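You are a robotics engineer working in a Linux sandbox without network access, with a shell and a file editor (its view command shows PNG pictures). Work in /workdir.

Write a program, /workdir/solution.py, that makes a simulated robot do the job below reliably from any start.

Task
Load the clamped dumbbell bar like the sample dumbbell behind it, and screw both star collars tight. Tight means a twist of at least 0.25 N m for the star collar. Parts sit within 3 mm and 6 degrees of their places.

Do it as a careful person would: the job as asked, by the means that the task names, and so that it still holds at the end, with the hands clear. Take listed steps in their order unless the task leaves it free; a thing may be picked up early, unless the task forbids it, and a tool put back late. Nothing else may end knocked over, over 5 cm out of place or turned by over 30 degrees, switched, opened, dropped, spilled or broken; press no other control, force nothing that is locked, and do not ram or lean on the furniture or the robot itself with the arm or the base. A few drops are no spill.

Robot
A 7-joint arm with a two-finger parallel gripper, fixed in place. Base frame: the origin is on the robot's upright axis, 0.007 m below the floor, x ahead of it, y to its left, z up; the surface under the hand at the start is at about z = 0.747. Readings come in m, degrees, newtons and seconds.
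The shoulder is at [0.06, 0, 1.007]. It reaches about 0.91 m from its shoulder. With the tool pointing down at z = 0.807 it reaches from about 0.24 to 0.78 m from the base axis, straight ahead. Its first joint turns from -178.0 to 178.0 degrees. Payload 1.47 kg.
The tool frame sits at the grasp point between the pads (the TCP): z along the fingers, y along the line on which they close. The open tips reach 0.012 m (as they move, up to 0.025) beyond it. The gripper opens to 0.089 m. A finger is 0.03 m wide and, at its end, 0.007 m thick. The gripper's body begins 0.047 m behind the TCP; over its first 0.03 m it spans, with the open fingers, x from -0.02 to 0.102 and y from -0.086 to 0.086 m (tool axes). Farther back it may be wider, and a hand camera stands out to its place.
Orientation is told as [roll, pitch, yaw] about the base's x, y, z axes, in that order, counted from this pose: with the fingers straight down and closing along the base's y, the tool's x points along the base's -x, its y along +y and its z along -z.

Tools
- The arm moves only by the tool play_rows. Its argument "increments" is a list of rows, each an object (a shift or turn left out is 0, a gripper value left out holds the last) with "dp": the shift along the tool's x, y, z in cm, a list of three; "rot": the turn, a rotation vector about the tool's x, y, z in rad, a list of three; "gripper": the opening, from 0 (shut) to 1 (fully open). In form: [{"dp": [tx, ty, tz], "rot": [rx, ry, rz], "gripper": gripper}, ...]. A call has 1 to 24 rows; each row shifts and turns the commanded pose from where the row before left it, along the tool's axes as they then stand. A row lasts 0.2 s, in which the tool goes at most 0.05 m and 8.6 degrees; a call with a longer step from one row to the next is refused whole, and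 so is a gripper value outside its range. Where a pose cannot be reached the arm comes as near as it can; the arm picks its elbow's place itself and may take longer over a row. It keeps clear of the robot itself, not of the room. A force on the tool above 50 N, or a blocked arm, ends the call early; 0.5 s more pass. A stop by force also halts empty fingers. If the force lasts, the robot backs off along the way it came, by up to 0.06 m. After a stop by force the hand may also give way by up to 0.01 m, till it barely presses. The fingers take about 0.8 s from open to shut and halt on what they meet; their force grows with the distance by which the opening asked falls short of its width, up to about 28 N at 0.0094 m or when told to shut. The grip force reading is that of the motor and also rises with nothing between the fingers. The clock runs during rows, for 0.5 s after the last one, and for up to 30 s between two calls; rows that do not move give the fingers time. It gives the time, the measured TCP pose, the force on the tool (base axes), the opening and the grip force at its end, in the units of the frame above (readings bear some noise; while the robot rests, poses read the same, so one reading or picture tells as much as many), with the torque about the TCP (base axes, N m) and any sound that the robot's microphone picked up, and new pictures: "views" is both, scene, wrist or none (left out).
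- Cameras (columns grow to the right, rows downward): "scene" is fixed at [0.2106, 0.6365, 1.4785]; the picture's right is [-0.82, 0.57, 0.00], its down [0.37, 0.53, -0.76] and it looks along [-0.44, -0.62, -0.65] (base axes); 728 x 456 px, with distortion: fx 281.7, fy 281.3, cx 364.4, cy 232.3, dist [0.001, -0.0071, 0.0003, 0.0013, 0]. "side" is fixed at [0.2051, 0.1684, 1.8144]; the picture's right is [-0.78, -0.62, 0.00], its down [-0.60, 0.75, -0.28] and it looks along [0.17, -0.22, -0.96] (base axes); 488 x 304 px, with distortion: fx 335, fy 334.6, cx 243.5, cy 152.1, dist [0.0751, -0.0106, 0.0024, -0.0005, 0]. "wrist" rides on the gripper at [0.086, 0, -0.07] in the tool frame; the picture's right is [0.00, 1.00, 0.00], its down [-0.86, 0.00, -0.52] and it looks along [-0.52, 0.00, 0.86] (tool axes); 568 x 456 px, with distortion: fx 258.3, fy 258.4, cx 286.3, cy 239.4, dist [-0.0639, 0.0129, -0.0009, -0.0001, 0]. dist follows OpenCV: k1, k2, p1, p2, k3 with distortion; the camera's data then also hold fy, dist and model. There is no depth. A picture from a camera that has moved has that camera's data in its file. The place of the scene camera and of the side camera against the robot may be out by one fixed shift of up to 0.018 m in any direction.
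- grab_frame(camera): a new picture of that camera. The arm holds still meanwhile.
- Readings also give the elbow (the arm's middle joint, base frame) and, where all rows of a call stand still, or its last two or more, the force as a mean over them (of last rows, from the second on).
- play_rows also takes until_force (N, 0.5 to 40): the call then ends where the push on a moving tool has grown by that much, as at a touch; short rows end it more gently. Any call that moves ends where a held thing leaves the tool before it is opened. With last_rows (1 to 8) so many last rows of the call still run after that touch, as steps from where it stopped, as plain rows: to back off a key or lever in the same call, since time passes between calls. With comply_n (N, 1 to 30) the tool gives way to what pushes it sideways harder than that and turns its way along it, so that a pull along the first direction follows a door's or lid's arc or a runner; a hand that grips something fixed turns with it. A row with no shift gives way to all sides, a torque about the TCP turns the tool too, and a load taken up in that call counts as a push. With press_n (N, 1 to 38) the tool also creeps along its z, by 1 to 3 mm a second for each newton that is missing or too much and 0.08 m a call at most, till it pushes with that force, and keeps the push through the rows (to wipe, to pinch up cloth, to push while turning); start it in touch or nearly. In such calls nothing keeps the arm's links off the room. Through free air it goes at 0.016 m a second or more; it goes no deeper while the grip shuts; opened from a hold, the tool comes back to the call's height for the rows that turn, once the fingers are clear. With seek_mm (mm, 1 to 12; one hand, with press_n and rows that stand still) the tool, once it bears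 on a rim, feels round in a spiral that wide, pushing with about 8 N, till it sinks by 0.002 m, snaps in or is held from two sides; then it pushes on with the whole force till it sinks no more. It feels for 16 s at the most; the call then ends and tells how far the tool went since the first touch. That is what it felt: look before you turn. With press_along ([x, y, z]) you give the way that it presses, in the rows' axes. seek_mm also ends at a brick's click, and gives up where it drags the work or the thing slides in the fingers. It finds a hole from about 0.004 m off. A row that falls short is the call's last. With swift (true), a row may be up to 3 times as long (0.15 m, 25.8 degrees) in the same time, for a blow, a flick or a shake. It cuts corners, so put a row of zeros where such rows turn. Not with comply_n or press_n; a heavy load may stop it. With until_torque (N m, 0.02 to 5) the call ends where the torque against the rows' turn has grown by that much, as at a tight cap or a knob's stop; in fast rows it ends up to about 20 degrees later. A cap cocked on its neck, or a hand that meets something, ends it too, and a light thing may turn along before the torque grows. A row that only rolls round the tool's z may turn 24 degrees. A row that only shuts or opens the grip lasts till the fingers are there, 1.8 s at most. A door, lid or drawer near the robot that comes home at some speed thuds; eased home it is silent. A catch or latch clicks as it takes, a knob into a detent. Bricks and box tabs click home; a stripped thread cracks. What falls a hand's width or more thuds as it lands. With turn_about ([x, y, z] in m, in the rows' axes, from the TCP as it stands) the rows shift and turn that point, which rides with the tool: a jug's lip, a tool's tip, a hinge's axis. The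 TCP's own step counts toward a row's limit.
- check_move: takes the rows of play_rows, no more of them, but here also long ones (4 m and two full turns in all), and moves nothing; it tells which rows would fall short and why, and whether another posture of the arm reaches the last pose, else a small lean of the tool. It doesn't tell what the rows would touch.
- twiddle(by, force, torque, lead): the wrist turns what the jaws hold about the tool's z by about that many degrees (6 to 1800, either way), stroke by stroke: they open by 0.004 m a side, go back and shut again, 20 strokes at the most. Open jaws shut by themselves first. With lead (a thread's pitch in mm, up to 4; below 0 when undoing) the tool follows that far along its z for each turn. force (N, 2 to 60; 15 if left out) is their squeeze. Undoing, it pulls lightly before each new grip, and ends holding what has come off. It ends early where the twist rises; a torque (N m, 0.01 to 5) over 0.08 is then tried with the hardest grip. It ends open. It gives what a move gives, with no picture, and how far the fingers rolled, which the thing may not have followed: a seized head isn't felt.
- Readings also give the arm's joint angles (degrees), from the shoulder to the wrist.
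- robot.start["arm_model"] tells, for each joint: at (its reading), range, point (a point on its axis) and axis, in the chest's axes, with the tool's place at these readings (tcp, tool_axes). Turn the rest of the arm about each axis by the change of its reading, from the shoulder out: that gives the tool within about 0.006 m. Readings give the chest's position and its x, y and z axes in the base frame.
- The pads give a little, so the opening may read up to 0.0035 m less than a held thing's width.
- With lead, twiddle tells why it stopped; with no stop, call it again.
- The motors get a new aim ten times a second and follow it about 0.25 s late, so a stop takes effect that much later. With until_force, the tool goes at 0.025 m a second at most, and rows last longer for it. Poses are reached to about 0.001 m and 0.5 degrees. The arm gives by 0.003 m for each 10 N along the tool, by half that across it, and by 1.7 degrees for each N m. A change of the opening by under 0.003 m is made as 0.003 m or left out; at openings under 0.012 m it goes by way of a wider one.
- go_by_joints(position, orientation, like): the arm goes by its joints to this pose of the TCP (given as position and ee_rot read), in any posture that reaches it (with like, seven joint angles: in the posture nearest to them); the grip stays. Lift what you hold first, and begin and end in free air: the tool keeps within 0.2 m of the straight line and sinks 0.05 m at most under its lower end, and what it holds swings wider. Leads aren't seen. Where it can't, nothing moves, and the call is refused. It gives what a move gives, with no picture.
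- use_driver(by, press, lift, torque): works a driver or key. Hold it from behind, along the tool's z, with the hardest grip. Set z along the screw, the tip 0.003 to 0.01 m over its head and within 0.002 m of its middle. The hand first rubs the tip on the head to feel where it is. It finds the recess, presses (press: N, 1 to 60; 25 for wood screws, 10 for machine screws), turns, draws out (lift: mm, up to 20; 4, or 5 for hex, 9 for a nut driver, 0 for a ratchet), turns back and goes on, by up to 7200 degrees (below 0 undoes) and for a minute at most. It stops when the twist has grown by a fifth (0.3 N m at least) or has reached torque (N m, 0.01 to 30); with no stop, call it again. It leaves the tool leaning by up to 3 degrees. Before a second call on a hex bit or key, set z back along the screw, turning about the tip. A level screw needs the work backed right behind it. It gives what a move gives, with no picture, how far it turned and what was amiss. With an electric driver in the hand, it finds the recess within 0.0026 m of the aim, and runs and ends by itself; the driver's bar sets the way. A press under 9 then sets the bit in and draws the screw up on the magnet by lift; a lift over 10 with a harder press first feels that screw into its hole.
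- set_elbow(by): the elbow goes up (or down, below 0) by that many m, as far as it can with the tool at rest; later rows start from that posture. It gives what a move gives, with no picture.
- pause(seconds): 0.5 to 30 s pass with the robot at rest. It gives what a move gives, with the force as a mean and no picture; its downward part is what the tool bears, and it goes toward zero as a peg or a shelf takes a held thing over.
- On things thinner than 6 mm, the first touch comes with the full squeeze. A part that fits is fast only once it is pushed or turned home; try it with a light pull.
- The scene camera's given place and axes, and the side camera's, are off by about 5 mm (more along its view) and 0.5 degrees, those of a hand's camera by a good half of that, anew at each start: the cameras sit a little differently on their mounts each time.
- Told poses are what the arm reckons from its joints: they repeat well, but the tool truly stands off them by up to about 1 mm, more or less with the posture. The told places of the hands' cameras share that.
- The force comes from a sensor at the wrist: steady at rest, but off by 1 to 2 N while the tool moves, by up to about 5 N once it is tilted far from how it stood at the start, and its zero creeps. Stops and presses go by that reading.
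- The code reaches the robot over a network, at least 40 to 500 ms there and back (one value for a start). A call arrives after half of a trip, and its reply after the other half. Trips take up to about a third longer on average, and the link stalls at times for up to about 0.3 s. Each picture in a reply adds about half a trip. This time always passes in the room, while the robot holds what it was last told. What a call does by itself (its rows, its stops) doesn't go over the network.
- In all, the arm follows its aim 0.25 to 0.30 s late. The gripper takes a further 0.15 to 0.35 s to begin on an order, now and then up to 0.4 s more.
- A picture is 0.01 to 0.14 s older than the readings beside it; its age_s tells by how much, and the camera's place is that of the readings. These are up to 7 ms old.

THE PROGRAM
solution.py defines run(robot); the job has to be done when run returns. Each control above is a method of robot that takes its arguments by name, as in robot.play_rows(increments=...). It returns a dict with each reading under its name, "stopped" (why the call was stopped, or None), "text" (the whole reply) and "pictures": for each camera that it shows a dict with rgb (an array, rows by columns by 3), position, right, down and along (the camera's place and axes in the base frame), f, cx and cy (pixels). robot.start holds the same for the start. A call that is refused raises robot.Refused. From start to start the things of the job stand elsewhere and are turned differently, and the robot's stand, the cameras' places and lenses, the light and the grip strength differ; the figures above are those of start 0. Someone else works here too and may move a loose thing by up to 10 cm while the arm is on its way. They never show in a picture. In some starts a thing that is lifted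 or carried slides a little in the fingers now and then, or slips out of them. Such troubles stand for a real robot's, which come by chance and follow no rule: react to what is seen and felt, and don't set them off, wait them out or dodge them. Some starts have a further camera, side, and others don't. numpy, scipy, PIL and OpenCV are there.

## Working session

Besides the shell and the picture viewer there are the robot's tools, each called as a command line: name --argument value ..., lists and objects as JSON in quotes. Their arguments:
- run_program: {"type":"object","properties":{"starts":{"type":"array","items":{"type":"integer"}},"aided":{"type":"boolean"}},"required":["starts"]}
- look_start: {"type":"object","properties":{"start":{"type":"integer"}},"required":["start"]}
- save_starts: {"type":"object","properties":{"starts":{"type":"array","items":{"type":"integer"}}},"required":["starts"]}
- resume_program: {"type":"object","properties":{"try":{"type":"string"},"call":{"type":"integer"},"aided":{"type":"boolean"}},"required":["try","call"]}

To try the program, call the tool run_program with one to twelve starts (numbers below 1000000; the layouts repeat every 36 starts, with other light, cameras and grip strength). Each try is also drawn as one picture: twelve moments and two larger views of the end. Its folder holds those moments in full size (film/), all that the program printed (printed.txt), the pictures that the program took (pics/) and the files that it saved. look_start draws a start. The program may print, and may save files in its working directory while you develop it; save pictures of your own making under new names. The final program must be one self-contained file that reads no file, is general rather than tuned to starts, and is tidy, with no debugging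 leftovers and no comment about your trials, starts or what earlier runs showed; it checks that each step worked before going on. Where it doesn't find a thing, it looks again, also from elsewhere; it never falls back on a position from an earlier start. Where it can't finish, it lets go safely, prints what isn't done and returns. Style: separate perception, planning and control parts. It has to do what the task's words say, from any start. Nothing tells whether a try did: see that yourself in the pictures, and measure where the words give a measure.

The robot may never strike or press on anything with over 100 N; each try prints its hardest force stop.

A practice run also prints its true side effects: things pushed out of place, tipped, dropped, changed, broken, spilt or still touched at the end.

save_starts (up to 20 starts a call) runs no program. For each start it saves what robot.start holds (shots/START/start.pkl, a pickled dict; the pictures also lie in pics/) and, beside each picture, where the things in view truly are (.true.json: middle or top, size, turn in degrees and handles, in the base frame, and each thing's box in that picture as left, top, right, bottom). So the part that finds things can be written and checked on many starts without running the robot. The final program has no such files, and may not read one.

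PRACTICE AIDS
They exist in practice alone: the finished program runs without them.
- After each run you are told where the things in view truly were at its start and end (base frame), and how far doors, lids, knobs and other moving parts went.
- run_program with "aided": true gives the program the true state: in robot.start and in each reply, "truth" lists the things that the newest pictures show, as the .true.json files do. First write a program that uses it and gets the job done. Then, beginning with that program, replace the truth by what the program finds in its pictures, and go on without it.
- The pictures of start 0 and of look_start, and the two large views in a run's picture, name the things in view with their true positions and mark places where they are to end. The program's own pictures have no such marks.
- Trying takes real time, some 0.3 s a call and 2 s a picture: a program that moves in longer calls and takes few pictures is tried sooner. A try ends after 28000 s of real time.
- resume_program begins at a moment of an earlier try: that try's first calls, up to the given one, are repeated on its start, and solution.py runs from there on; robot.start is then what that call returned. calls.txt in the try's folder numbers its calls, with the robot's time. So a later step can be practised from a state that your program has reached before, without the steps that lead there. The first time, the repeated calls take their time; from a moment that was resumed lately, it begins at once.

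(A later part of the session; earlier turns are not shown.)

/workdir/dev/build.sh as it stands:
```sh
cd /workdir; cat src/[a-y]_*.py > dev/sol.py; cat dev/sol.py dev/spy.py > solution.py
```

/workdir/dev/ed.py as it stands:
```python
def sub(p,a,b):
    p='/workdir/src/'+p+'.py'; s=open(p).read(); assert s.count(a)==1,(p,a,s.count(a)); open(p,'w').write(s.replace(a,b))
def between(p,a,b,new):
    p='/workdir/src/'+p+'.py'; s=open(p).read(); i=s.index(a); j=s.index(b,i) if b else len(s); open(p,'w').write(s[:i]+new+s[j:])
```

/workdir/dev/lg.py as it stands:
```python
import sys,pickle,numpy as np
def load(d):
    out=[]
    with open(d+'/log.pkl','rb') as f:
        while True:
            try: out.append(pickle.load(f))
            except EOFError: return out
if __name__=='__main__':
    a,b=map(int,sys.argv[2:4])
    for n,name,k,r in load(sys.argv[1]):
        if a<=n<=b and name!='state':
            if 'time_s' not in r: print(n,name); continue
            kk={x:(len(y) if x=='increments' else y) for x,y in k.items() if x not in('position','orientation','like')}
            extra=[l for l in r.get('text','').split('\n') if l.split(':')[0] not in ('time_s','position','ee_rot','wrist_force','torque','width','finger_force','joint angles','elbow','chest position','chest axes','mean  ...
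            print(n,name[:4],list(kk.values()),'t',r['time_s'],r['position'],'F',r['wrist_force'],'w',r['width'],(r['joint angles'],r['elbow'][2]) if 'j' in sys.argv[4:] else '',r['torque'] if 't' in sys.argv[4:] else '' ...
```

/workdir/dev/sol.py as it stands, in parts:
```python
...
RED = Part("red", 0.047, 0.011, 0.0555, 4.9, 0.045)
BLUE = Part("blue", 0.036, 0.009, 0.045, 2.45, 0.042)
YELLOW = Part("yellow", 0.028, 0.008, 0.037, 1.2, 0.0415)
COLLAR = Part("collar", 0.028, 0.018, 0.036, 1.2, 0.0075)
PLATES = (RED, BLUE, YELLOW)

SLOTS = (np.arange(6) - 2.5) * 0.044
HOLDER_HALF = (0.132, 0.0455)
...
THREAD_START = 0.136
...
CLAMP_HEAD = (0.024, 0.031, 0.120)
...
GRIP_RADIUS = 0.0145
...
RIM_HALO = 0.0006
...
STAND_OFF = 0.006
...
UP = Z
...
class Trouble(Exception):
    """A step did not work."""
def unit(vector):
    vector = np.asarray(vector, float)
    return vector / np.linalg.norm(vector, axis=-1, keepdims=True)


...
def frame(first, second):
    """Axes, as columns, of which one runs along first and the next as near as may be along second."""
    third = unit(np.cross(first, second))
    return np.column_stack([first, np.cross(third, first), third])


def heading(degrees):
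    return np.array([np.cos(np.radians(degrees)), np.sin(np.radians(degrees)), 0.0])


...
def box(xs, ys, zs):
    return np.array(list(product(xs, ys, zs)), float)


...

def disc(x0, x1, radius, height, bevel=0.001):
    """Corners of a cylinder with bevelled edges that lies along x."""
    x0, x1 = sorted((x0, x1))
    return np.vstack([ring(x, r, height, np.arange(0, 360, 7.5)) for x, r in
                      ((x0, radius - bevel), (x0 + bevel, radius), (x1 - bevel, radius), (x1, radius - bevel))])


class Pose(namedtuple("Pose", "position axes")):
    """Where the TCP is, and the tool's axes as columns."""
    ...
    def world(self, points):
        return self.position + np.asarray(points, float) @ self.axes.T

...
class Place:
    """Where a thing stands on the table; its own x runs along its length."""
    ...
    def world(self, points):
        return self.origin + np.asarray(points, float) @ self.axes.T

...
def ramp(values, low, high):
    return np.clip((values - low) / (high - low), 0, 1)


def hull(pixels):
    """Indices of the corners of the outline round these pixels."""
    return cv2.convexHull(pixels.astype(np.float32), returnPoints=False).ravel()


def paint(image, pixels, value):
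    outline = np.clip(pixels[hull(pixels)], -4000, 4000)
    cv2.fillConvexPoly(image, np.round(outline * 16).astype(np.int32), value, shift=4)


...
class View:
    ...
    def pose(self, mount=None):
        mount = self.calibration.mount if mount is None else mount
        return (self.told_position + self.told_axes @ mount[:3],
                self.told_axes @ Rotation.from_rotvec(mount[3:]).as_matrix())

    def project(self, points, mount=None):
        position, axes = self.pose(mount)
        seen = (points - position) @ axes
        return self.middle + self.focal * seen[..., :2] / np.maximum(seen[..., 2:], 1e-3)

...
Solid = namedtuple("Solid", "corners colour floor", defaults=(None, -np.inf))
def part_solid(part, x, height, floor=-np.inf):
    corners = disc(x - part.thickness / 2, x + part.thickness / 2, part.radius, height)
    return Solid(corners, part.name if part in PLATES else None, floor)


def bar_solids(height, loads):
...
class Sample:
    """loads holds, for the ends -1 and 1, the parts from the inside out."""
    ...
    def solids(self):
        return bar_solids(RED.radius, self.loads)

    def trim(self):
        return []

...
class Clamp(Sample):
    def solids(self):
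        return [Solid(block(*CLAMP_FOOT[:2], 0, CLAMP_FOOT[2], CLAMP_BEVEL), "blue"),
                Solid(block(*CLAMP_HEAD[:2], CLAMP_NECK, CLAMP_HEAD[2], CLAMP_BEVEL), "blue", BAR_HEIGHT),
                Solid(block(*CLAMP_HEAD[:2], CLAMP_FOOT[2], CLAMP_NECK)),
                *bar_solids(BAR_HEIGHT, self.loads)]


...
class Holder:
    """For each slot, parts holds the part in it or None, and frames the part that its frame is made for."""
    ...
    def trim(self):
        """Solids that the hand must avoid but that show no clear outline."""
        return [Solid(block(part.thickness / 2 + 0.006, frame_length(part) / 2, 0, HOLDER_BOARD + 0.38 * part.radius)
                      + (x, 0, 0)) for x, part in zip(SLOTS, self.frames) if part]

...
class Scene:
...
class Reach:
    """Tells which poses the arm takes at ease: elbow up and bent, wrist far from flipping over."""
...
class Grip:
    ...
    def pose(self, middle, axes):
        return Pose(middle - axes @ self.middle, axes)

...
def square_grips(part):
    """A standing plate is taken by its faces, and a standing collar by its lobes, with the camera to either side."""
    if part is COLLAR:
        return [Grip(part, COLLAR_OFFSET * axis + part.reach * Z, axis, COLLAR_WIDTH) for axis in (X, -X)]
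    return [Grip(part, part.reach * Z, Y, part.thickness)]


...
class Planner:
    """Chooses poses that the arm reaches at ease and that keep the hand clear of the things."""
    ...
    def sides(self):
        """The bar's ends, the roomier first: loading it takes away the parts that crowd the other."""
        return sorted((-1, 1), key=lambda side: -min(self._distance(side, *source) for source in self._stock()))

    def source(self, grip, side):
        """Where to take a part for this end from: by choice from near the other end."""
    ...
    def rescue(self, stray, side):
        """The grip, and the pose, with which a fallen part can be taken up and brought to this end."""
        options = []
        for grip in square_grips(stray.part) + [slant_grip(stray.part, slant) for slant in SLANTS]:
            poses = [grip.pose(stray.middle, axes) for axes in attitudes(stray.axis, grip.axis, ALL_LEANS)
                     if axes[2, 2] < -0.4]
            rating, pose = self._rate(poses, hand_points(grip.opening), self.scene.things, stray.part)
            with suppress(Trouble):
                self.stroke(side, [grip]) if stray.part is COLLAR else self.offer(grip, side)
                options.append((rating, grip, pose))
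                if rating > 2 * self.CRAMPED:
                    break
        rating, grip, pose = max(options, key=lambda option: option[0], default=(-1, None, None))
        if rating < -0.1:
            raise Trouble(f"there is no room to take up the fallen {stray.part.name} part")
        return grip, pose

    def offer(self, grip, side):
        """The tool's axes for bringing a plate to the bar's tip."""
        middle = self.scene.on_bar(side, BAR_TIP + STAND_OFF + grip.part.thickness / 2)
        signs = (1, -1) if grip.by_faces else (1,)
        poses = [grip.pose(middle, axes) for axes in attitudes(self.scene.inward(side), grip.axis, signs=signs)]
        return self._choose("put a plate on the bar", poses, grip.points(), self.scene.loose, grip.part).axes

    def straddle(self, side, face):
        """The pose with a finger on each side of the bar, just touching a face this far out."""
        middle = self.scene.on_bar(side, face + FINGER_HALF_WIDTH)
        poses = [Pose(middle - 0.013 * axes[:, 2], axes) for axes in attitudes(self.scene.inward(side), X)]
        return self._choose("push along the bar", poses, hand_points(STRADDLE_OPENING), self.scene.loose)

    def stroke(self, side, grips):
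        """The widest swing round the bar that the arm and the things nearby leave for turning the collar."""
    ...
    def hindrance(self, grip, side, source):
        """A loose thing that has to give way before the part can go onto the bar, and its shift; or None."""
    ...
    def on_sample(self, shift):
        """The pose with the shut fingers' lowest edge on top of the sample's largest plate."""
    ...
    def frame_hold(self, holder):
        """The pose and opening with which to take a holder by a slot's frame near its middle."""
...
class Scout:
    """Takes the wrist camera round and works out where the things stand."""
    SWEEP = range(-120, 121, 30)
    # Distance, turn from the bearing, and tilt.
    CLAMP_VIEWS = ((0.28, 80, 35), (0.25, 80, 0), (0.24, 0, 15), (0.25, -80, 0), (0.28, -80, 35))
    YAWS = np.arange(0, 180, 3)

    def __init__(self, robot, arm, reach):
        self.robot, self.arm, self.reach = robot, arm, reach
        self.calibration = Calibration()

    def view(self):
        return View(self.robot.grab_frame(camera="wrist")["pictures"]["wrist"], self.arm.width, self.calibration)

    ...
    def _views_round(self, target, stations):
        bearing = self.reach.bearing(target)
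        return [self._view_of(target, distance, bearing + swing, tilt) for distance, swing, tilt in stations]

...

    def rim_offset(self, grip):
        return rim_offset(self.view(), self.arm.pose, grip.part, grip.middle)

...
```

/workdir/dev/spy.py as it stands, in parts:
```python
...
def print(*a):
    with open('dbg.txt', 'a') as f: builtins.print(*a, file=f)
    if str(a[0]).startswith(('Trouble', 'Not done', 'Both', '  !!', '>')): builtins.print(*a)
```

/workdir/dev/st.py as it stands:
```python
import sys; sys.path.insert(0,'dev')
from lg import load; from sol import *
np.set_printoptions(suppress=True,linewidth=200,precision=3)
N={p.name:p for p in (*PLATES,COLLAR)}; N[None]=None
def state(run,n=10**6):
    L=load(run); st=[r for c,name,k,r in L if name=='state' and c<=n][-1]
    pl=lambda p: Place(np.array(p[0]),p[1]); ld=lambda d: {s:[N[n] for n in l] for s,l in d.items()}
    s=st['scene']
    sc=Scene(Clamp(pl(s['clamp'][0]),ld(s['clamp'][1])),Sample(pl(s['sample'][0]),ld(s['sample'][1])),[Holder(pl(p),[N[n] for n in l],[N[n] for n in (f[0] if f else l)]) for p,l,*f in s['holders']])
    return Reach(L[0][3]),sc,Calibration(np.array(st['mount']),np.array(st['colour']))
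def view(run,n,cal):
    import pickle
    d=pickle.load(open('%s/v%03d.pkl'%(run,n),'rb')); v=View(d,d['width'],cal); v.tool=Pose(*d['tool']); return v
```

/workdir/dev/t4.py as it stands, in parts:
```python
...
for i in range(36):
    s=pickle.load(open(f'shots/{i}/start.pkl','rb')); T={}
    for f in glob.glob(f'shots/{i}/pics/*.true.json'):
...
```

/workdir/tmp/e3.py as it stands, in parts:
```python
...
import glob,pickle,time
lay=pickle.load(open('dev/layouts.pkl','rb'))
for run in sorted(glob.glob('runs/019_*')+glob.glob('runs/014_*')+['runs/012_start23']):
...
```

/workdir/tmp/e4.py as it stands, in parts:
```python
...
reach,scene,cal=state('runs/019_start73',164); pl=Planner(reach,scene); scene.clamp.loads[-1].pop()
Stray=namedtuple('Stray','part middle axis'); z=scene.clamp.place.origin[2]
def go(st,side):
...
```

View /workdir/tmp/a.png

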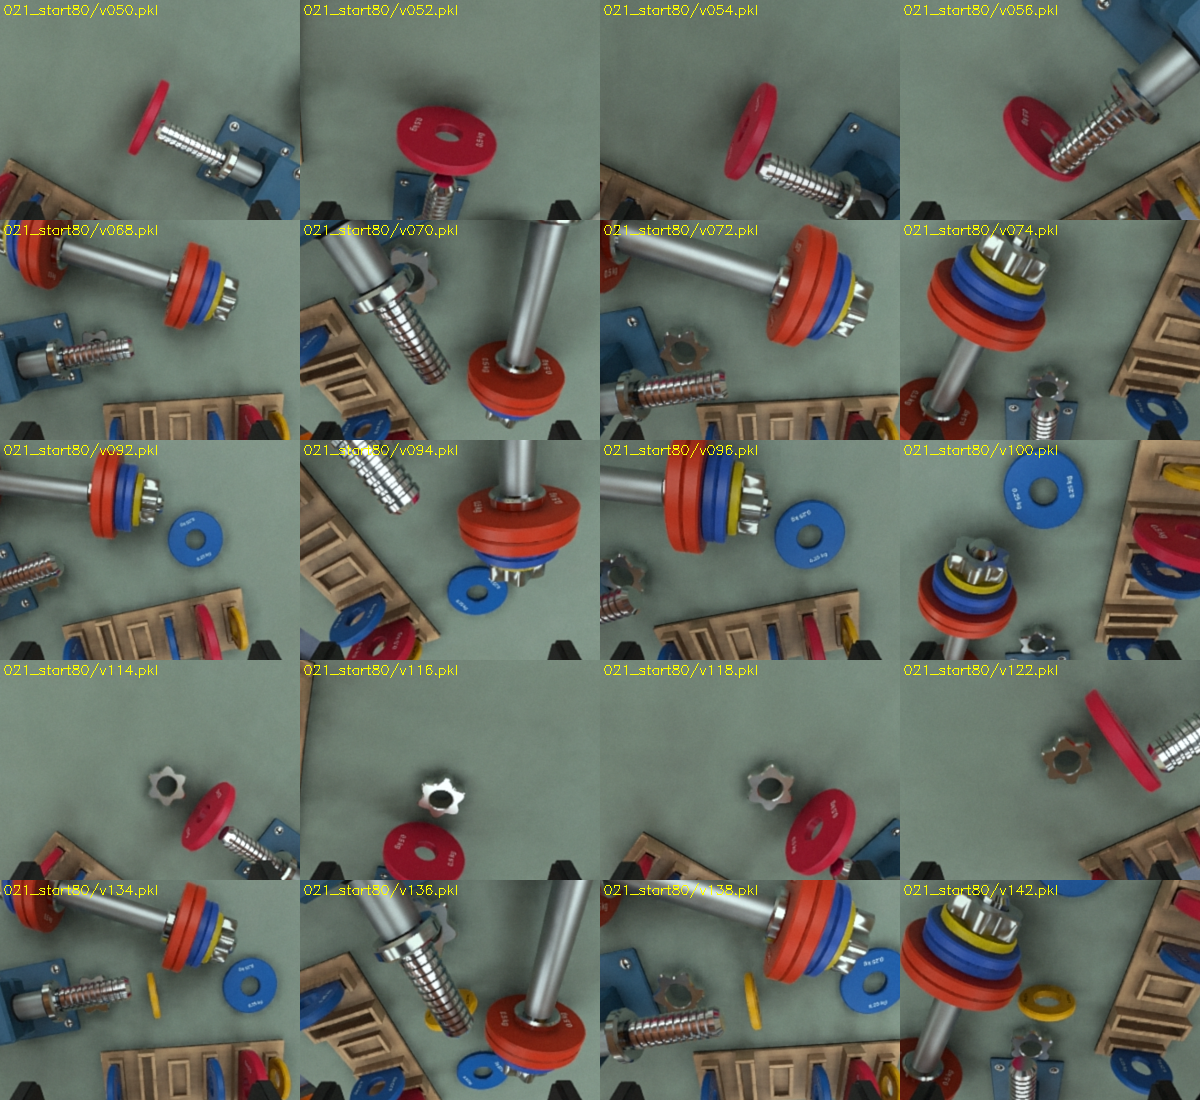

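```bash
cd /workdir && cat > src/d_stray.py <<'EOF'


Stray = namedtuple("Stray", "part middle axis")


def glitter(view):
    """A 0..1 map of bright metal, which mirrors the room in small sharp patches."""
    logs = np.log(cv2.GaussianBlur(view.rgb, (0, 0), 1.0) + 10)
    contrast = np.hypot(*np.gradient(logs, axis=(0, 1))).max(2)
    patches = cv2.morphologyEx(ramp(contrast, 0.03, 0.06), cv2.MORPH_CLOSE,
                               cv2.getStructuringElement(cv2.MORPH_ELLIPSE, (21, 21)))
    return cv2.erode(patches, np.ones((3, 3))) * (1 - view.colour["any"])


class StraySearch:
    """Finds how a fallen part lies, from the patches of its colour that no known thing accounts for.

    A guess is a row of six numbers: the part's middle and its axis.
    """
    LYING, STANDING, LEANING = np.array([(1, 1, 0, 0, 0, 0), (1, 1, 0, 30, 30, 0), (1, 1, 1, 30, 30, 30)])

    def __init__(self, views, scene, part):
        self.views, self.part, self.table_z = views, part, scene.clamp.place.origin[2]
        self.sums = [np.cumsum(self._evidence(view, scene), axis=2) for view in views]
        self.random = np.random.default_rng(0)

    def _evidence(self, view, scene):
        """Maps of where the part shows, and of where it would show and does not."""
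        alike, tall = np.zeros((2, *view.clear.shape), np.float32)
        for thing in scene.things:
            for solid in thing.solids() + thing.trim():
                pixels = view.project(thing.place.world(solid.corners))
                if np.ptp(solid.corners[:, 2]) > 0.012:
                    paint(tall, pixels, 1)
                if solid.colour in (self.part.name, None):
                    paint(alike, pixels, 1)
        alike, tall = (cv2.dilate(mask, np.ones((7, 7))) for mask in (alike, tall))
        colour = glitter(view) if self.part is COLLAR else view.colour[self.part.name]
        return view.clear * colour * (1 - alike), view.clear * (1 - colour) * (1 - tall)

    def _within(self, guesses, margin):
        """Both maps summed over the inside of each guess's outline, by going round it."""
        middles, axes = guesses[:, None, :3], unit(guesses[:, None, 3:])
        across, angles = unit(np.cross(axes, (1, 0.3, 1))), np.radians(np.arange(0, 360, 10))[:, None]
        spokes = np.cos(angles) * across + np.sin(angles) * np.cross(axes, across)
        rims, total = middles + (self.part.radius + margin) * spokes, 0
        for view, sums in zip(self.views, self.sums):
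            back = view.pose()[0] - rims
            facing, hidden = (np.sign(np.sum(back * way, -1, keepdims=True)) for way in (axes, -spokes))
            pixels = view.project(rims + facing * hidden * (self.part.thickness / 2 + margin) * axes)
            columns, rows = np.moveaxis(np.clip(pixels, 0, np.array(view.clear.shape[::-1]) - 1), -1, 0)
            rises = (np.roll(rows, 1, 1) - np.roll(rows, -1, 1)) / 2 * facing[..., 0]
            total = total + np.array([np.sum(map_coordinates(s, (rows, columns), order=1) * rises, 1) for s in sums])
        return total

    def _scores(self, guesses):
        (shown, missing), (widely, _) = self._within(guesses, RIM_HALO), self._within(guesses, 0.008)
        return shown / (np.abs(shown) + np.abs(missing) + 2 * np.abs(widely - shown) + 100 * len(self.views))

    def _refine(self, guesses, freedom):
        for spread in np.geomspace(0.008, 0.0002, 16):
            best = guesses[np.argsort(-self._scores(guesses))[:10]]
            guesses = np.vstack([best, np.repeat(best, 40, 0) + self.random.normal(0, spread, (400, 6)) * freedom])
        return self._scores(best)[0], best

    def best(self, near, half):
        """The best match within a square round a point, with its score from 0 to 1."""
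        steps = np.arange(-half, half, 0.012)

        def grid(height, axes):
            middles = box(near[0] + steps, near[1] + steps, (self.table_z + height,))
            return np.vstack([np.hstack(np.broadcast_arrays(middles, axis)) for axis in axes])

        headings = [heading(yaw) for yaw in range(0, 180, 20)]
        matches = [self._refine(grid(self.part.thickness / 2, [UP]), self.LYING),
                   self._refine(grid(self.part.radius, headings), self.STANDING),
                   self._refine(grid(self.part.stand, headings), self.STANDING)]
        score, guesses = self._refine(np.vstack([guesses[:3] for _, guesses in matches]), self.LEANING)
        print("  stray", self.part.name, np.round([m[0] for m in matches] + [score], 3), guesses[0][:3], unit(guesses[0][3:]))  #dbg
        score, guesses = max([*matches, (score - 0.04, guesses)], key=lambda match: match[0])
        return score, Stray(self.part, guesses[0, :3], unit(guesses[0, 3:]))
EOF
dev/py - <<'EOF'
from ed import *
sub('c_fit','''                      + (x, 0, 0)) for x, part in zip(SLOTS, self.frames) if part]''','''                      + (x, 0, 0), "wood") for x, part in zip(SLOTS, self.frames) if part]''')
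sub('c_fit','''        return bar_solids(RED.radius, self.loads)
''','''        return [Solid(disc(-CLAMP_HEAD[0], CLAMP_HEAD[0], GRIP_RADIUS, RED.radius)), *bar_solids(RED.radius, self.loads)]
''')
EOF
sh dev/build.sh; cat > dev/t9.py <<'EOF'
from st import *
import time
R='runs/021_start80'
reach,sc,cal=state('runs/019_start80',47)
T={n:r['truth'] for n,name,k,r in load(R) if name=='grab_frame'}
print(T[56][0], sc.clamp.place.origin)
ims=[]
for part,ns,p,side in ((RED,(50,52,54,56),(0.47,0.341),0),(COLLAR,(68,70,72,74),(0.5446,0.0352),-1),(BLUE,(92,94,96,100),(0.532,-0.04),-1),(COLLAR,(114,116,118,122),(0.449,0.4237),1),(RED,(114,116,118,122),(0.449,0.4237),0),(YELLOW,(134,136,138,142),(0.525,0.03),-1)):
    vs=[view(R,n,cal) for n in ns]; t=time.time()
    S=StraySearch(vs,sc,part); s,st=S.best(p,0.2)
    tr=min((t for n in ns for t in T[n] if part.name in t.get('name','')),key=lambda t:np.linalg.norm(np.array(t.get('centre',t.get('middle',t.get('position'))))-st.middle),default=None)
    print('%.2f'%s,1000*st.middle,st.axis,'%.1fs'%(time.time()-t),tr and [v for k,v in tr.items() if k not in('name','box')])
    if part is COLLAR:
        row=[]
        for v in vs:
            a,b=S._evidence(v,sc); im=(255*np.dstack([a,a,a+0.4*b])).clip(0,255).astype(np.uint8)
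            px=v.project(Pose(st.middle,frame(st.axis,np.array([1,.3,1]))).world(part_solid(part,0,0).corners))
            cv2.polylines(im,[px[hull(px)].round().astype(np.int32)],True,(0,255,0)); row.append(im[90:310,134:434])
        ims.append(np.hstack(row))
cv2.imwrite('tmp/a.png',np.vstack(ims))
EOF
dev/py dev/t9.py
```

```text
{'name': 'red weight plate', 'centre': [0.271, 0.298, 0.788], 'size': [0.096, 0.096, 0.011], 'yaw': 7.0, 'tilt': 90, 'foot_top_z': [0.734, 0.842]} [0.506 0.191 0.733]Traceback (most recent call last):
  File "/workdir/dev/t9.py", line 10, in <module>
    S=StraySearch(vs,sc,part); s,st=S.best(p,0.2)
                                    ~~~~~~^^^^^^^
  File "/workdir/dev/sol.py", line 696, in best
    score, guesses = self._refine(np.vstack([guesses[:3] for _, guesses in matches]), self.LEANING)
                     ~~~~~~~~~~~~^^^^^^^^^^^^^^^^^^^^^^^^^^^^^^^^^^^^^^^^^^^^^^^^^^^^^^^^^^^^^^^^^^
  File "/workdir/dev/sol.py", line 681, in _refine
    guesses = np.vstack([best, np.repeat(best, 40, 0) + self.random.normal(0, spread, (400, 6)) * freedom])
                               ~~~~~~~~~~~~~~~~~~~~~~~^~~~~~~~~~~~~~~~~~~~~~~~~~~~~~~~~~~~~~~~~~~~~~~~~~~
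ValueError: operands could not be broadcast together with shapes (360,6) (400,6) 
```

```bash
cd /workdir && sed -i 's/guesses\[:3\] for _, guesses/guesses[:4] for _, guesses/' src/d_stray.py && sh dev/build.sh && sed -i "s/tr and \[v for k,v in tr.items() if k not in('name','box')\]/tr and [tr[k] for k in ('centre','yaw','tilt') if k in tr]/" dev/t9.py && dev/py dev/t9.py
```

```text
{'name': 'red weight plate', 'centre': [0.271, 0.298, 0.788], 'size': [0.096, 0.096, 0.011], 'yaw': 7.0, 'tilt': 90, 'foot_top_z': [0.734, 0.842]} [0.506 0.191 0.733]
  stray red [0.395 0.917 0.827 0.926] [0.469 0.341 0.778] [-0.226  0.974 -0.026]
0.92 [469.325 339.326 780.235] [-0.3    0.954  0.   ] 2.5s [[0.47, 0.341, 0.781], 14.0, 90]
  stray collar [0.657 0.776 0.797 0.81 ] [ 0.419 -0.055  0.775] [-0.815  0.578  0.039]
0.80 [415.429 -55.146 769.235] [-0.79   0.613  0.   ] 2.5s [[0.523, 0.104, 0.741], -80.0, 0]
  stray blue [0.825 0.452 0.453 0.858] [ 0.547 -0.104  0.738] [-0.047  0.169  0.985]
0.82 [ 546.634 -103.989  737.735] [0. 0. 1.] 2.4s None
  stray collar [0.656 0.757 0.763 0.775] [0.277 0.39  0.773] [-0.008  0.996 -0.094]
0.76 [275.111 385.716 769.235] [0.018 1.    0.   ] 2.6s None
  stray red [0.422 0.886 0.839 0.887] [0.469 0.34  0.78 ] [-0.278  0.961 -0.001]
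0.89 [469.465 340.307 780.235] [-0.279  0.96   0.   ] 2.4s None
  stray yellow [0.326 0.663 0.615 0.717] [0.527 0.028 0.759] [-0.315  0.946  0.074]
0.68 [526.935  27.724 759.343] [-0.315  0.946  0.074] 2.4s None
```

View /workdir/tmp/a.png

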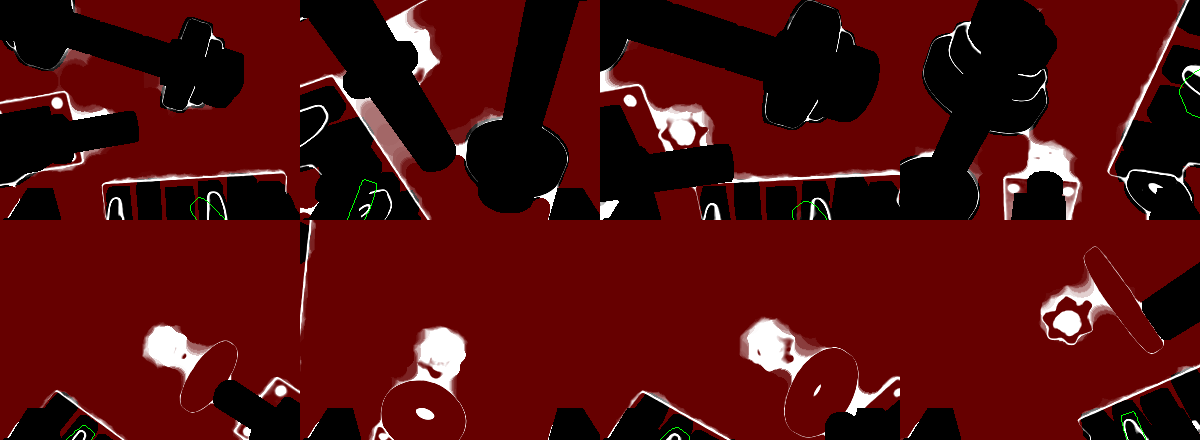

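```bash
cd /workdir && dev/py - <<'EOF'
from ed import *
between('d_stray','def glitter','class StraySearch','''def bare_metal(view, known):
    """A 0..1 map of metal: among the known things it is what has no colour, and on the table what glitters."""
    logs = np.log(cv2.GaussianBlur(view.rgb, (0, 0), 1.0) + 10)
    glitter = ramp(np.hypot(*np.gradient(logs, axis=(0, 1))).max(2), 0.03, 0.06)
    glitter *= 1 - grown(np.maximum(known, view.colour["plate"]), 4)
    return np.maximum(grown(grown(glitter, 12), -13), grown(grown(known * (1 - view.colour["any"]), -3), 3))


''')
between('d_stray','        alike, tall = np.zeros','    def _within','''        known, tall, alike = np.zeros((3, *view.clear.shape), np.float32)
        for thing in scene.things:
            for solid in thing.solids() + thing.trim():
                pixels = view.project(thing.place.world(solid.corners))
                paint(known, pixels, 1)
                if np.ptp(solid.corners[:, 2]) > 0.012:
                    paint(tall, pixels, 1)
                if solid.colour in (self.part.name, None):
                    paint(alike, pixels, 1)
        colour = bare_metal(view, known) if self.part is COLLAR else view.colour[self.part.name]
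        return view.clear * colour * (1 - grown(alike, 3)), view.clear * (1 - colour) * (1 - grown(tall, 3)) + 0.1

''')
sub('d_stray','''Stray = namedtuple("Stray", "part middle axis")
''','''Stray = namedtuple("Stray", "part middle axis")


def grown(mask, pixels):
    """The mask grown by so many pixels all round, or shrunk if they are below 0."""
    kernel = cv2.getStructuringElement(cv2.MORPH_ELLIPSE, (2 * abs(pixels) + 1,) * 2)
    return cv2.dilate(mask, kernel) if pixels > 0 else cv2.erode(mask, kernel)
''')
EOF
sh dev/build.sh;  dev/py dev/t9.py | tail -n +2
```

```text
  stray red [0.352 0.82  0.746 0.833] [0.47  0.341 0.778] [-0.231  0.973 -0.023]
0.82 [469.524 339.693 780.235] [-0.297  0.955  0.   ] 2.5s [[0.47, 0.341, 0.781], 14.0, 90]
  stray collar [0.562 0.568 0.525 0.676] [0.521 0.098 0.751] [-0.588  0.797  0.136]
0.64 [521.04   97.59  751.252] [-0.588  0.797  0.136] 2.5s [[0.523, 0.104, 0.741], -80.0, 0]
  stray blue [0.752 0.417 0.419 0.785] [ 0.547 -0.104  0.738] [0.058 0.003 0.998]
0.75 [ 546.764 -103.997  737.735] [0. 0. 1.] 2.4s None
  stray collar [0.692 0.476 0.457 0.767] [0.456 0.398 0.74 ] [-0.383  0.002  0.924]
0.73 [455.501 398.275 739.72 ] [-0.383  0.002  0.924] 2.5s None
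  stray red [0.383 0.802 0.763 0.803] [0.47  0.341 0.78 ] [-0.28   0.96   0.006]
0.80 [469.527 340.389 780.235] [-0.28  0.96  0.  ] 2.4s None
  stray yellow [0.284 0.587 0.54  0.635] [0.527 0.027 0.76 ] [-0.311  0.947  0.086]
0.60 [527.339  27.489 760.031] [-0.311  0.947  0.086] 2.4s None
```

View /workdir/tmp/a.png

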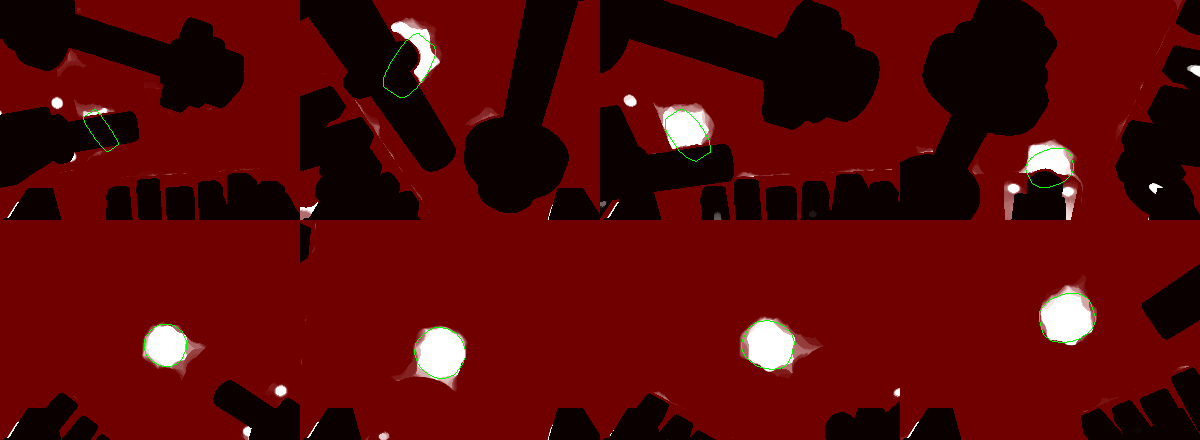

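```bash
cd /workdir && dev/py - <<'EOF'
from ed import *
sub('d_stray','grown(grown(glitter, 12), -13)','grown(grown(glitter, 12), -11)')
sub('d_stray','else view.colour[self.part.name]\n','else view.colour[self.part.name]\n        colour = grown(grown(colour * (1 - grown(alike, 3)), 14), -14)\n')
sub('d_stray','view.clear * colour * (1 - grown(alike, 3)), ','view.clear * colour, ')
sub('d_stray','grown(grown(glitter, 12), -11)','grown(glitter, 1)')
sub('d_stray','self._within(guesses, RIM_HALO)','self._within(guesses, 0.0)')
sub('d_stray','''* freedom])
''','''* freedom])
            level = np.abs(unit(guesses[:, 3:])[:, 2]).clip(0, 1)
            depth = self.part.radius * np.sqrt(1 - level ** 2) + self.part.thickness / 2 * level
            guesses[:, 2] = np.maximum(guesses[:, 2], self.table_z + depth)
''')
EOF
sh dev/build.sh;  dev/py dev/t9.py | tail -n +2
```

```text
  stray red [0.351 0.856 0.757 0.856] [0.47  0.342 0.78 ] [-0.233  0.973  0.002]
0.86 [470.251 341.464 780.235] [-0.235  0.972  0.   ] 2.5s [[0.47, 0.341, 0.781], 14.0, 90]
  stray collar [0.651 0.578 0.553 0.693] [0.523 0.103 0.746] [-0.155 -0.01   0.988]
0.65 [523.411 102.914 746.473] [-0.155 -0.01   0.988] 2.5s [[0.523, 0.104, 0.741], -80.0, 0]
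  stray blue [0.796 0.424 0.408 0.815] [ 0.548 -0.104  0.74 ] [-0.034  0.057  0.998]
0.80 [ 546.435 -103.945  737.735] [0. 0. 1.] 2.5s None
  stray collar [0.649 0.475 0.724 0.805] [0.262 0.211 0.775] [ 0.777  0.468 -0.421]
0.76 [262.285 210.96  774.648] [ 0.777  0.468 -0.421] 2.6s None
  stray red [0.392 0.793 0.778 0.813] [0.467 0.342 0.783] [-0.272  0.962 -0.009]
0.79 [469.816 341.665 780.235] [-0.22   0.975  0.   ] 2.5s None
  stray yellow [0.316 0.661 0.605 0.682] [0.526 0.026 0.761] [-0.273  0.957  0.095]
0.66 [526.834  26.694 761.235] [-0.1    0.995  0.   ] 2.4s None
```

View /workdir/tmp/a.png

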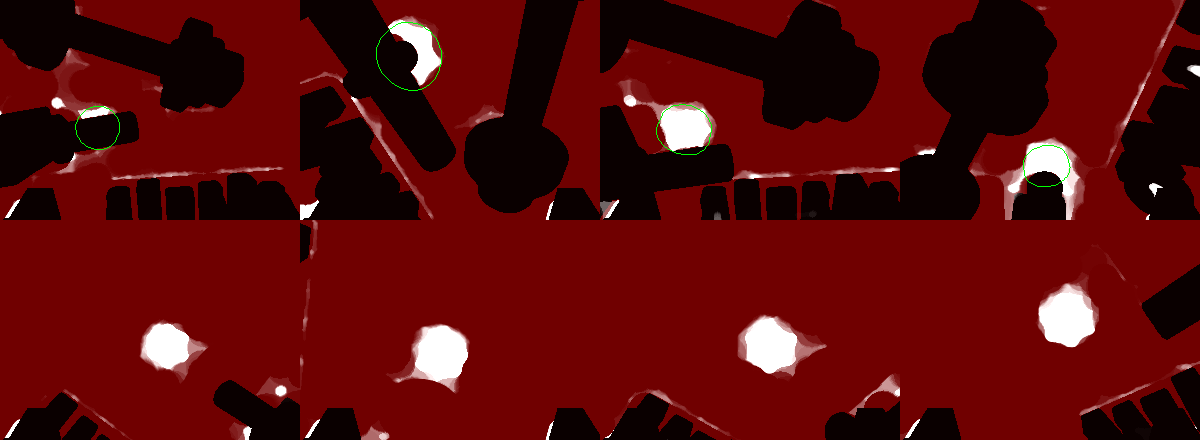

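```bash
cd /workdir && dev/py - <<'EOF'
from ed import *
between('d_stray','def bare_metal','class StraySearch','''def bare_metal(view, known, wood):
    """A 0..1 map of metal: on the bare table it is what glitters, and where wood should be it is what has no colour."""
    logs = np.log(cv2.GaussianBlur(view.rgb, (0, 0), 1.0) + 10)
    glitter = ramp(np.hypot(*np.gradient(logs, axis=(0, 1))).max(2), 0.03, 0.06)
    glitter *= 1 - grown(np.maximum(known, view.colour["plate"]), 4)
    return np.maximum(grown(glitter, 1), grown(grown(wood * (1 - view.colour["any"]), -3), 3))


''')
between('d_stray','        known, tall, alike = np.zeros','    def _within','''        pieces = [(solid, view.project(thing.place.world(solid.corners)))
                  for thing in scene.things for solid in thing.solids() + thing.trim()]

        def mask(wanted):
            image = np.zeros_like(view.clear)
            for solid, pixels in pieces:
                if wanted(solid):
                    paint(image, pixels, 1)
            return image

        if self.part is COLLAR:
            colour = bare_metal(view, mask(lambda solid: True), mask(lambda solid: solid.colour == "wood"))
        else:
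            colour = view.colour[self.part.name]
        alike = grown(mask(lambda solid: solid.colour in (self.part.name, None)), 3)
        tall = grown(mask(lambda solid: np.ptp(solid.corners[:, 2]) > 0.012), 3)
        colour = grown(grown(colour * (1 - alike), 14), -14)
        return view.clear * colour, view.clear * (1 - colour) * (1 - tall) + 0.1

''')
EOF
sh dev/build.sh; sed -i 's/if part is COLLAR:/if part is YELLOW or side==1:/' dev/t9.py;  dev/py dev/t9.py | tail -n +2
```

```text
  stray red [0.351 0.856 0.757 0.856] [0.47  0.342 0.78 ] [-0.233  0.973  0.002]
0.86 [470.251 341.464 780.235] [-0.235  0.972  0.   ] 2.6s [[0.47, 0.341, 0.781], 14.0, 90]
  stray collar [0.643 0.646 0.584 0.704] [0.521 0.103 0.746] [-0.144 -0.013  0.99 ]
0.66 [520.816 102.936 746.183] [-0.144 -0.013  0.99 ] 2.6s [[0.523, 0.104, 0.741], -80.0, 0]
  stray blue [0.796 0.424 0.408 0.815] [ 0.548 -0.104  0.74 ] [-0.034  0.057  0.998]
0.80 [ 546.435 -103.945  737.735] [0. 0. 1.] 2.5s None
  stray collar [0.649 0.592 0.579 0.673] [0.459 0.399 0.749] [-0.233 -0.116  0.966]
0.65 [456.663 399.016 742.235] [0. 0. 1.] 2.5s None
  stray red [0.392 0.793 0.778 0.813] [0.467 0.342 0.783] [-0.272  0.962 -0.009]
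0.79 [469.816 341.665 780.235] [-0.22   0.975  0.   ] 2.6s None
  stray yellow [0.316 0.661 0.605 0.682] [0.526 0.026 0.761] [-0.273  0.957  0.095]
0.66 [526.834  26.694 761.235] [-0.1    0.995  0.   ] 2.5s None
```

View /workdir/tmp/a.png

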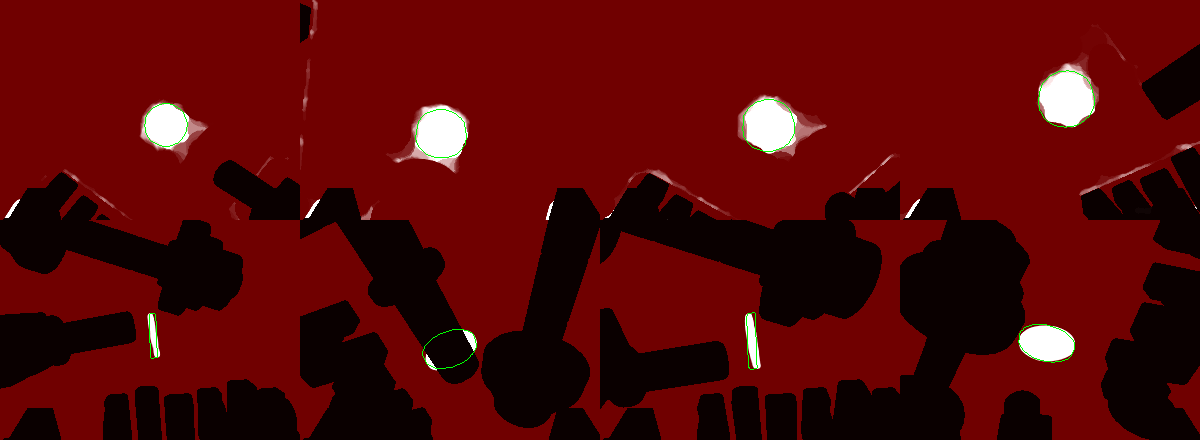

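```bash
cd /workdir && dev/py - <<'EOF'
from ed import *
sub('d_stray','grown(glitter, 1)','glitter')
sub('d_stray','(self.part.thickness / 2 + margin) * axes','(self.part.thickness / 2 - BEVEL + margin) * axes')
sub('a_head','def disc(x0, x1, radius, height, bevel=0.001):','def disc(x0, x1, radius, height):')
sub('a_head','((x0, radius - bevel), (x0 + bevel, radius), (x1 - bevel, radius), (x1, radius - bevel))','((x0, radius - BEVEL), (x0 + BEVEL, radius), (x1 - BEVEL, radius), (x1, radius - BEVEL))')
sub('a_head','PLATES = (RED, BLUE, YELLOW)\n','PLATES = (RED, BLUE, YELLOW)\nBEVEL = 0.001\n')
between('d_stray','        score, guesses = self._refine(np.vstack',None,'''        matches.append(self._refine(np.vstack([guesses for _, guesses in matches]), self.LEANING))
        scores, guesses = zip(*matches)
        best = np.argmax(np.add(scores, self.FAVOUR))
        print("  stray", self.part.name, np.round(scores, 3), guesses[best][0][:3], unit(guesses[best][0][3:]))  #dbg
        return scores[best], Stray(self.part, guesses[best][0, :3], unit(guesses[best][0, 3:]))
''')
sub('d_stray','(1, 1, 1, 30, 30, 30)])\n','(1, 1, 1, 30, 30, 30)])\n    # Lying, standing on the table, standing in a slot, leaning on something.\n    FAVOUR = (0.03, 0.0, 0.0, -0.04)\n')
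sub('q_scout','''    def rim_offset(self''','''    def find_stray(self, scene, part, near):
        """Search for a fallen part where it was last, and then all round the clamp."""
        middle = scene.clamp.place.origin
        for spot in [np.r_[near[:2], middle[2]], *(middle + 0.2 * heading(yaw) for yaw in range(0, 360, 72))]:
            views = self._views_round(spot, self.WIDE_VIEWS)
            score, stray = StraySearch(views, scene, part).best(spot, 0.22)
            if score > 0.25:
                views += self._views_round(stray.middle, self.CLOSE_VIEWS)
                score, stray = StraySearch(views, scene, part).best(stray.middle, 0.07)
                if score > 0.5:
                    return stray
        raise Trouble(f"the fallen {part.name} part is not to be seen")

    def rim_offset(self''')
sub('q_scout','    YAWS = np','''    WIDE_VIEWS = ((0.35, 50, 10), (0.35, -50, 10))
    CLOSE_VIEWS = ((0.29, -75, -8), (0.28, 0, 0), (0.29, 75, -8))
    YAWS = np''')
EOF
sh dev/build.sh;  dev/py dev/t9.py | tail -n +2
```

```text
  stray red [0.35  0.812 0.726 0.852] [0.471 0.342 0.78 ] [-0.22   0.975  0.   ]
0.81 [471.106 342.033 780.235] [-0.22   0.975  0.   ] 2.5s [[0.47, 0.341, 0.781], 14.0, 90]
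  stray collar [0.64  0.607 0.527 0.653] [0.521 0.103 0.742] [0. 0. 1.]
0.64 [520.871 103.498 742.235] [0. 0. 1.] 2.5s [[0.523, 0.104, 0.741], -80.0, 0]
  stray blue [0.784 0.403 0.378 0.804] [ 0.546 -0.104  0.738] [0. 0. 1.]
0.78 [ 546.143 -103.994  737.735] [0. 0. 1.] 2.4s None
  stray collar [0.666 0.452 0.532 0.683] [0.457 0.399 0.742] [0. 0. 1.]
0.67 [456.598 399.045 742.235] [0. 0. 1.] 2.5s None
  stray red [0.392 0.773 0.762 0.796] [0.47  0.342 0.78 ] [-0.224  0.975  0.   ]
0.77 [469.768 341.792 780.235] [-0.224  0.975  0.   ] 2.5s None
  stray yellow [0.315 0.721 0.631 0.735] [0.527 0.026 0.761] [-0.22   0.976  0.   ]
0.72 [527.323  25.576 761.235] [-0.22   0.976  0.   ] 2.5s None
```

```bash
cd /workdir && dev/py - <<'EOF'
from ed import *
sub('n_plan','if rating > 2 * self.CRAMPED:','if rating > self.CRAMPED:')
between('q_scout','            views = self._views_round(spot, self.WIDE_VIEWS)','        raise Trouble(f"the fallen','''            with suppress(Trouble):
                views = self._views_round(spot, self.WIDE_VIEWS)
                score, stray = StraySearch(views, scene, part).best(spot, 0.22)
                if score > 0.25:
                    views += self._views_round(stray.middle, self.CLOSE_VIEWS)
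                    score, stray = StraySearch(views, scene, part).best(stray.middle, 0.07)
                if score > 0.5:
                    return stray
''')
EOF
cat > dev/t7.py <<'EOF'
import sys,pickle,time; sys.path.insert(0,'dev')
import sol; from sol import *
L=pickle.load(open('dev/layouts.pkl','rb')); N={p.name:p for p in (*PLATES,COLLAR)}; N[None]=None
FULL=[RED,RED,BLUE,BLUE,YELLOW,COLLAR]
last=[0]; fb=sol.first_or_best
def spy(o,r):
    x=fb(o,r); last[0]=x[0]; return x
sol.first_or_best=spy
def tl(ax,r=None):
    r=last[0] if r is None else r
    return '%d'%round(np.degrees(np.arccos(min(1,-ax[2,2]))))+('(%.1f)'%r if r<0.5 else '')
def layout(i):
    l=L[i]; reach=Reach(pickle.load(open(f'shots/{i}/start.pkl','rb')))
    sc=Scene(Clamp(Place(*l['clamp'])),Sample(Place(*l['sample']),{-1:FULL,1:FULL}),[Holder(Place(o,y),[N[n] for n in ps],[N[n] for n in ps]) for o,y,ps in l['holders']])
    return sc,Planner(reach,sc)
if __name__=='__main__':
  if len(sys.argv)>2: FULL=[{p.name[0]:p for p in (*PLATES,COLLAR)}[c] for c in sys.argv[2]]
  for i in eval(sys.argv[1]):
    t0=time.time(); sc,P=layout(i); out=[]
    try:
      for side in P.sides():
        out.append('|')
        for part in FULL:
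            if part is COLLAR: st=P.stroke(side,square_grips(part)); g=st.grip
            else: g,=square_grips(part)
            for k in range(4):
                src=P.source(g,side); r=P.hindrance(g,side,src)
                if not r: break
                pose=P.on_sample(r[1]) if r[0] is sc.sample else P.frame_hold(r[0])[0]; out.append('SHIFT %s%d %d h%s'%(type(r[0]).__name__,[t is r[0] for t in sc.loose].index(True),1000*np.linalg.norm(r[1]),tl(pose.axes))); r[0].place=Place(r[0].place.origin+r[1],r[0].place.yaw)
            a=tl(src.pose.axes,src.rating); src.holder.parts[src.slot]=None
            if part is COLLAR:
                out.append('C%s %s %d..%d@%d'%(a,'in' if g.middle[0]>0 else 'out',st.first,st.last,st.rest)); sc.clamp.loads[side]+=[COLLAR,COLLAR]; continue
            b=tl(P.offer(g,side)); sc.clamp.loads[side].append(part); c=tl(P.straddle(side,THREAD_START+COLLAR.thickness+STAND_OFF).axes)
            if '(' in a+b+c: out.append(f'{part.name[0]}{a}'+(f'/{b}/{c}' if b+c!='00' else ''))
    except Trouble as e: out.append('!!! '+str(e))
    print(i,' '.join(out),flush=True)
EOF
sh dev/build.sh; export OMP_NUM_THREADS=1; (dev/py dev/t7.py 'range(0,18)' > tmp/p1.txt &  dev/py dev/t7.py 'range(18,36)' > tmp/p2.txt; wait); cat tmp/p1.txt tmp/p2.txt | sed 's/C0 in -30..30@0/./g'
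```

```text
0 | C0 in -43..17@0 | C0 in -17..43@0
1 | C0 in -20..26@0 | C0 in -39..21@0
2 | C0 in -24..30@0 | C0 in -24..30@0
3 | C0 in -28..10@0 | C0 out 4..44@8
4 | C0 out -16..40@0 | C0 in -22..32@0
5 | C0 in -26..20@0 | C0 in -18..28@0
6 | SHIFT Sample0 18 h24 SHIFT Holder2 22 h5 C0 in -30..4@0 | C0 in -2..32@2
7 | C0 in -24..26@0 | C0 in -18..32@0
8 | C0 in -37..23@0 | C0 in -18..14@0
9 | C0 in -16..32@0 | C0 in -24..24@0
10 | SHIFT Holder2 10 h10(0.3) C0 in -20..16@0 | C0 out -2..42@2
11 | y12(0.4) C0 in -36..24@0 | C0 in -23..37@0
12 | C0(0.5) in -22..22@0 | SHIFT Sample0 18 h18 C0 in -24..26@0
13 | C0 in -22..30@0 | C0 in -24..28@0
14 | C0 in -24..26@0 | C0 in -18..30@0
15 | C0 in -40..20@0 | C0 in -18..42@0
16 | C0 in -18..12@0 | C0 in -24..26@0
17 | SHIFT Holder1 20 h10(0.3) C0 in -14..30@0 | SHIFT Holder2 24 h0 C0 in -26..20@0
18 | C0 in -32..26@0 | C0 in -22..36@0
19 | b0(0.4) C0 in -20..40@0 | C0 out -23..37@0
20 | C0 in -19..41@0 | SHIFT Holder1 12 h0 C0 in -34..26@0
21 | y12(0.4) C0 in -10..30@0 | C0 in -28..12@0
22 | C0 in -24..20@0 | C0 out -8..40@0
23 | C0 in -20..40@0 | C0 in -36..24@0
24 | y12(0.4) C0 in -14..30@0 | C0 in -22..28@0
25 | C0 out -12..42@0 | C0 in -22..32@0
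26 | C0 in -20..22@0 | C0 in -26..24@0
27 | y12(0.4) C0 in -14..28@0 | C0 in -30..12@0
28 | C0 in -26..16@0 | C0 out 4..44@8
29 | C0 in -26..24@0 | C0 in -24..26@0
30 | C0 out -14..38@0 | C0 in -24..26@0
31 | C0 in -21..39@0 | C0(0.3) out -23..37@0
32 | SHIFT Holder1 10 h0 C0 in -24..24@0 | C0 in -18..30@0
33 | C0 in -20..28@0 | C0 in -26..24@0
34 | C0 in -24..24@0 | C0 in -20..28@0
35 | C0 in -22..36@0 | C0 in -28..28@0
```

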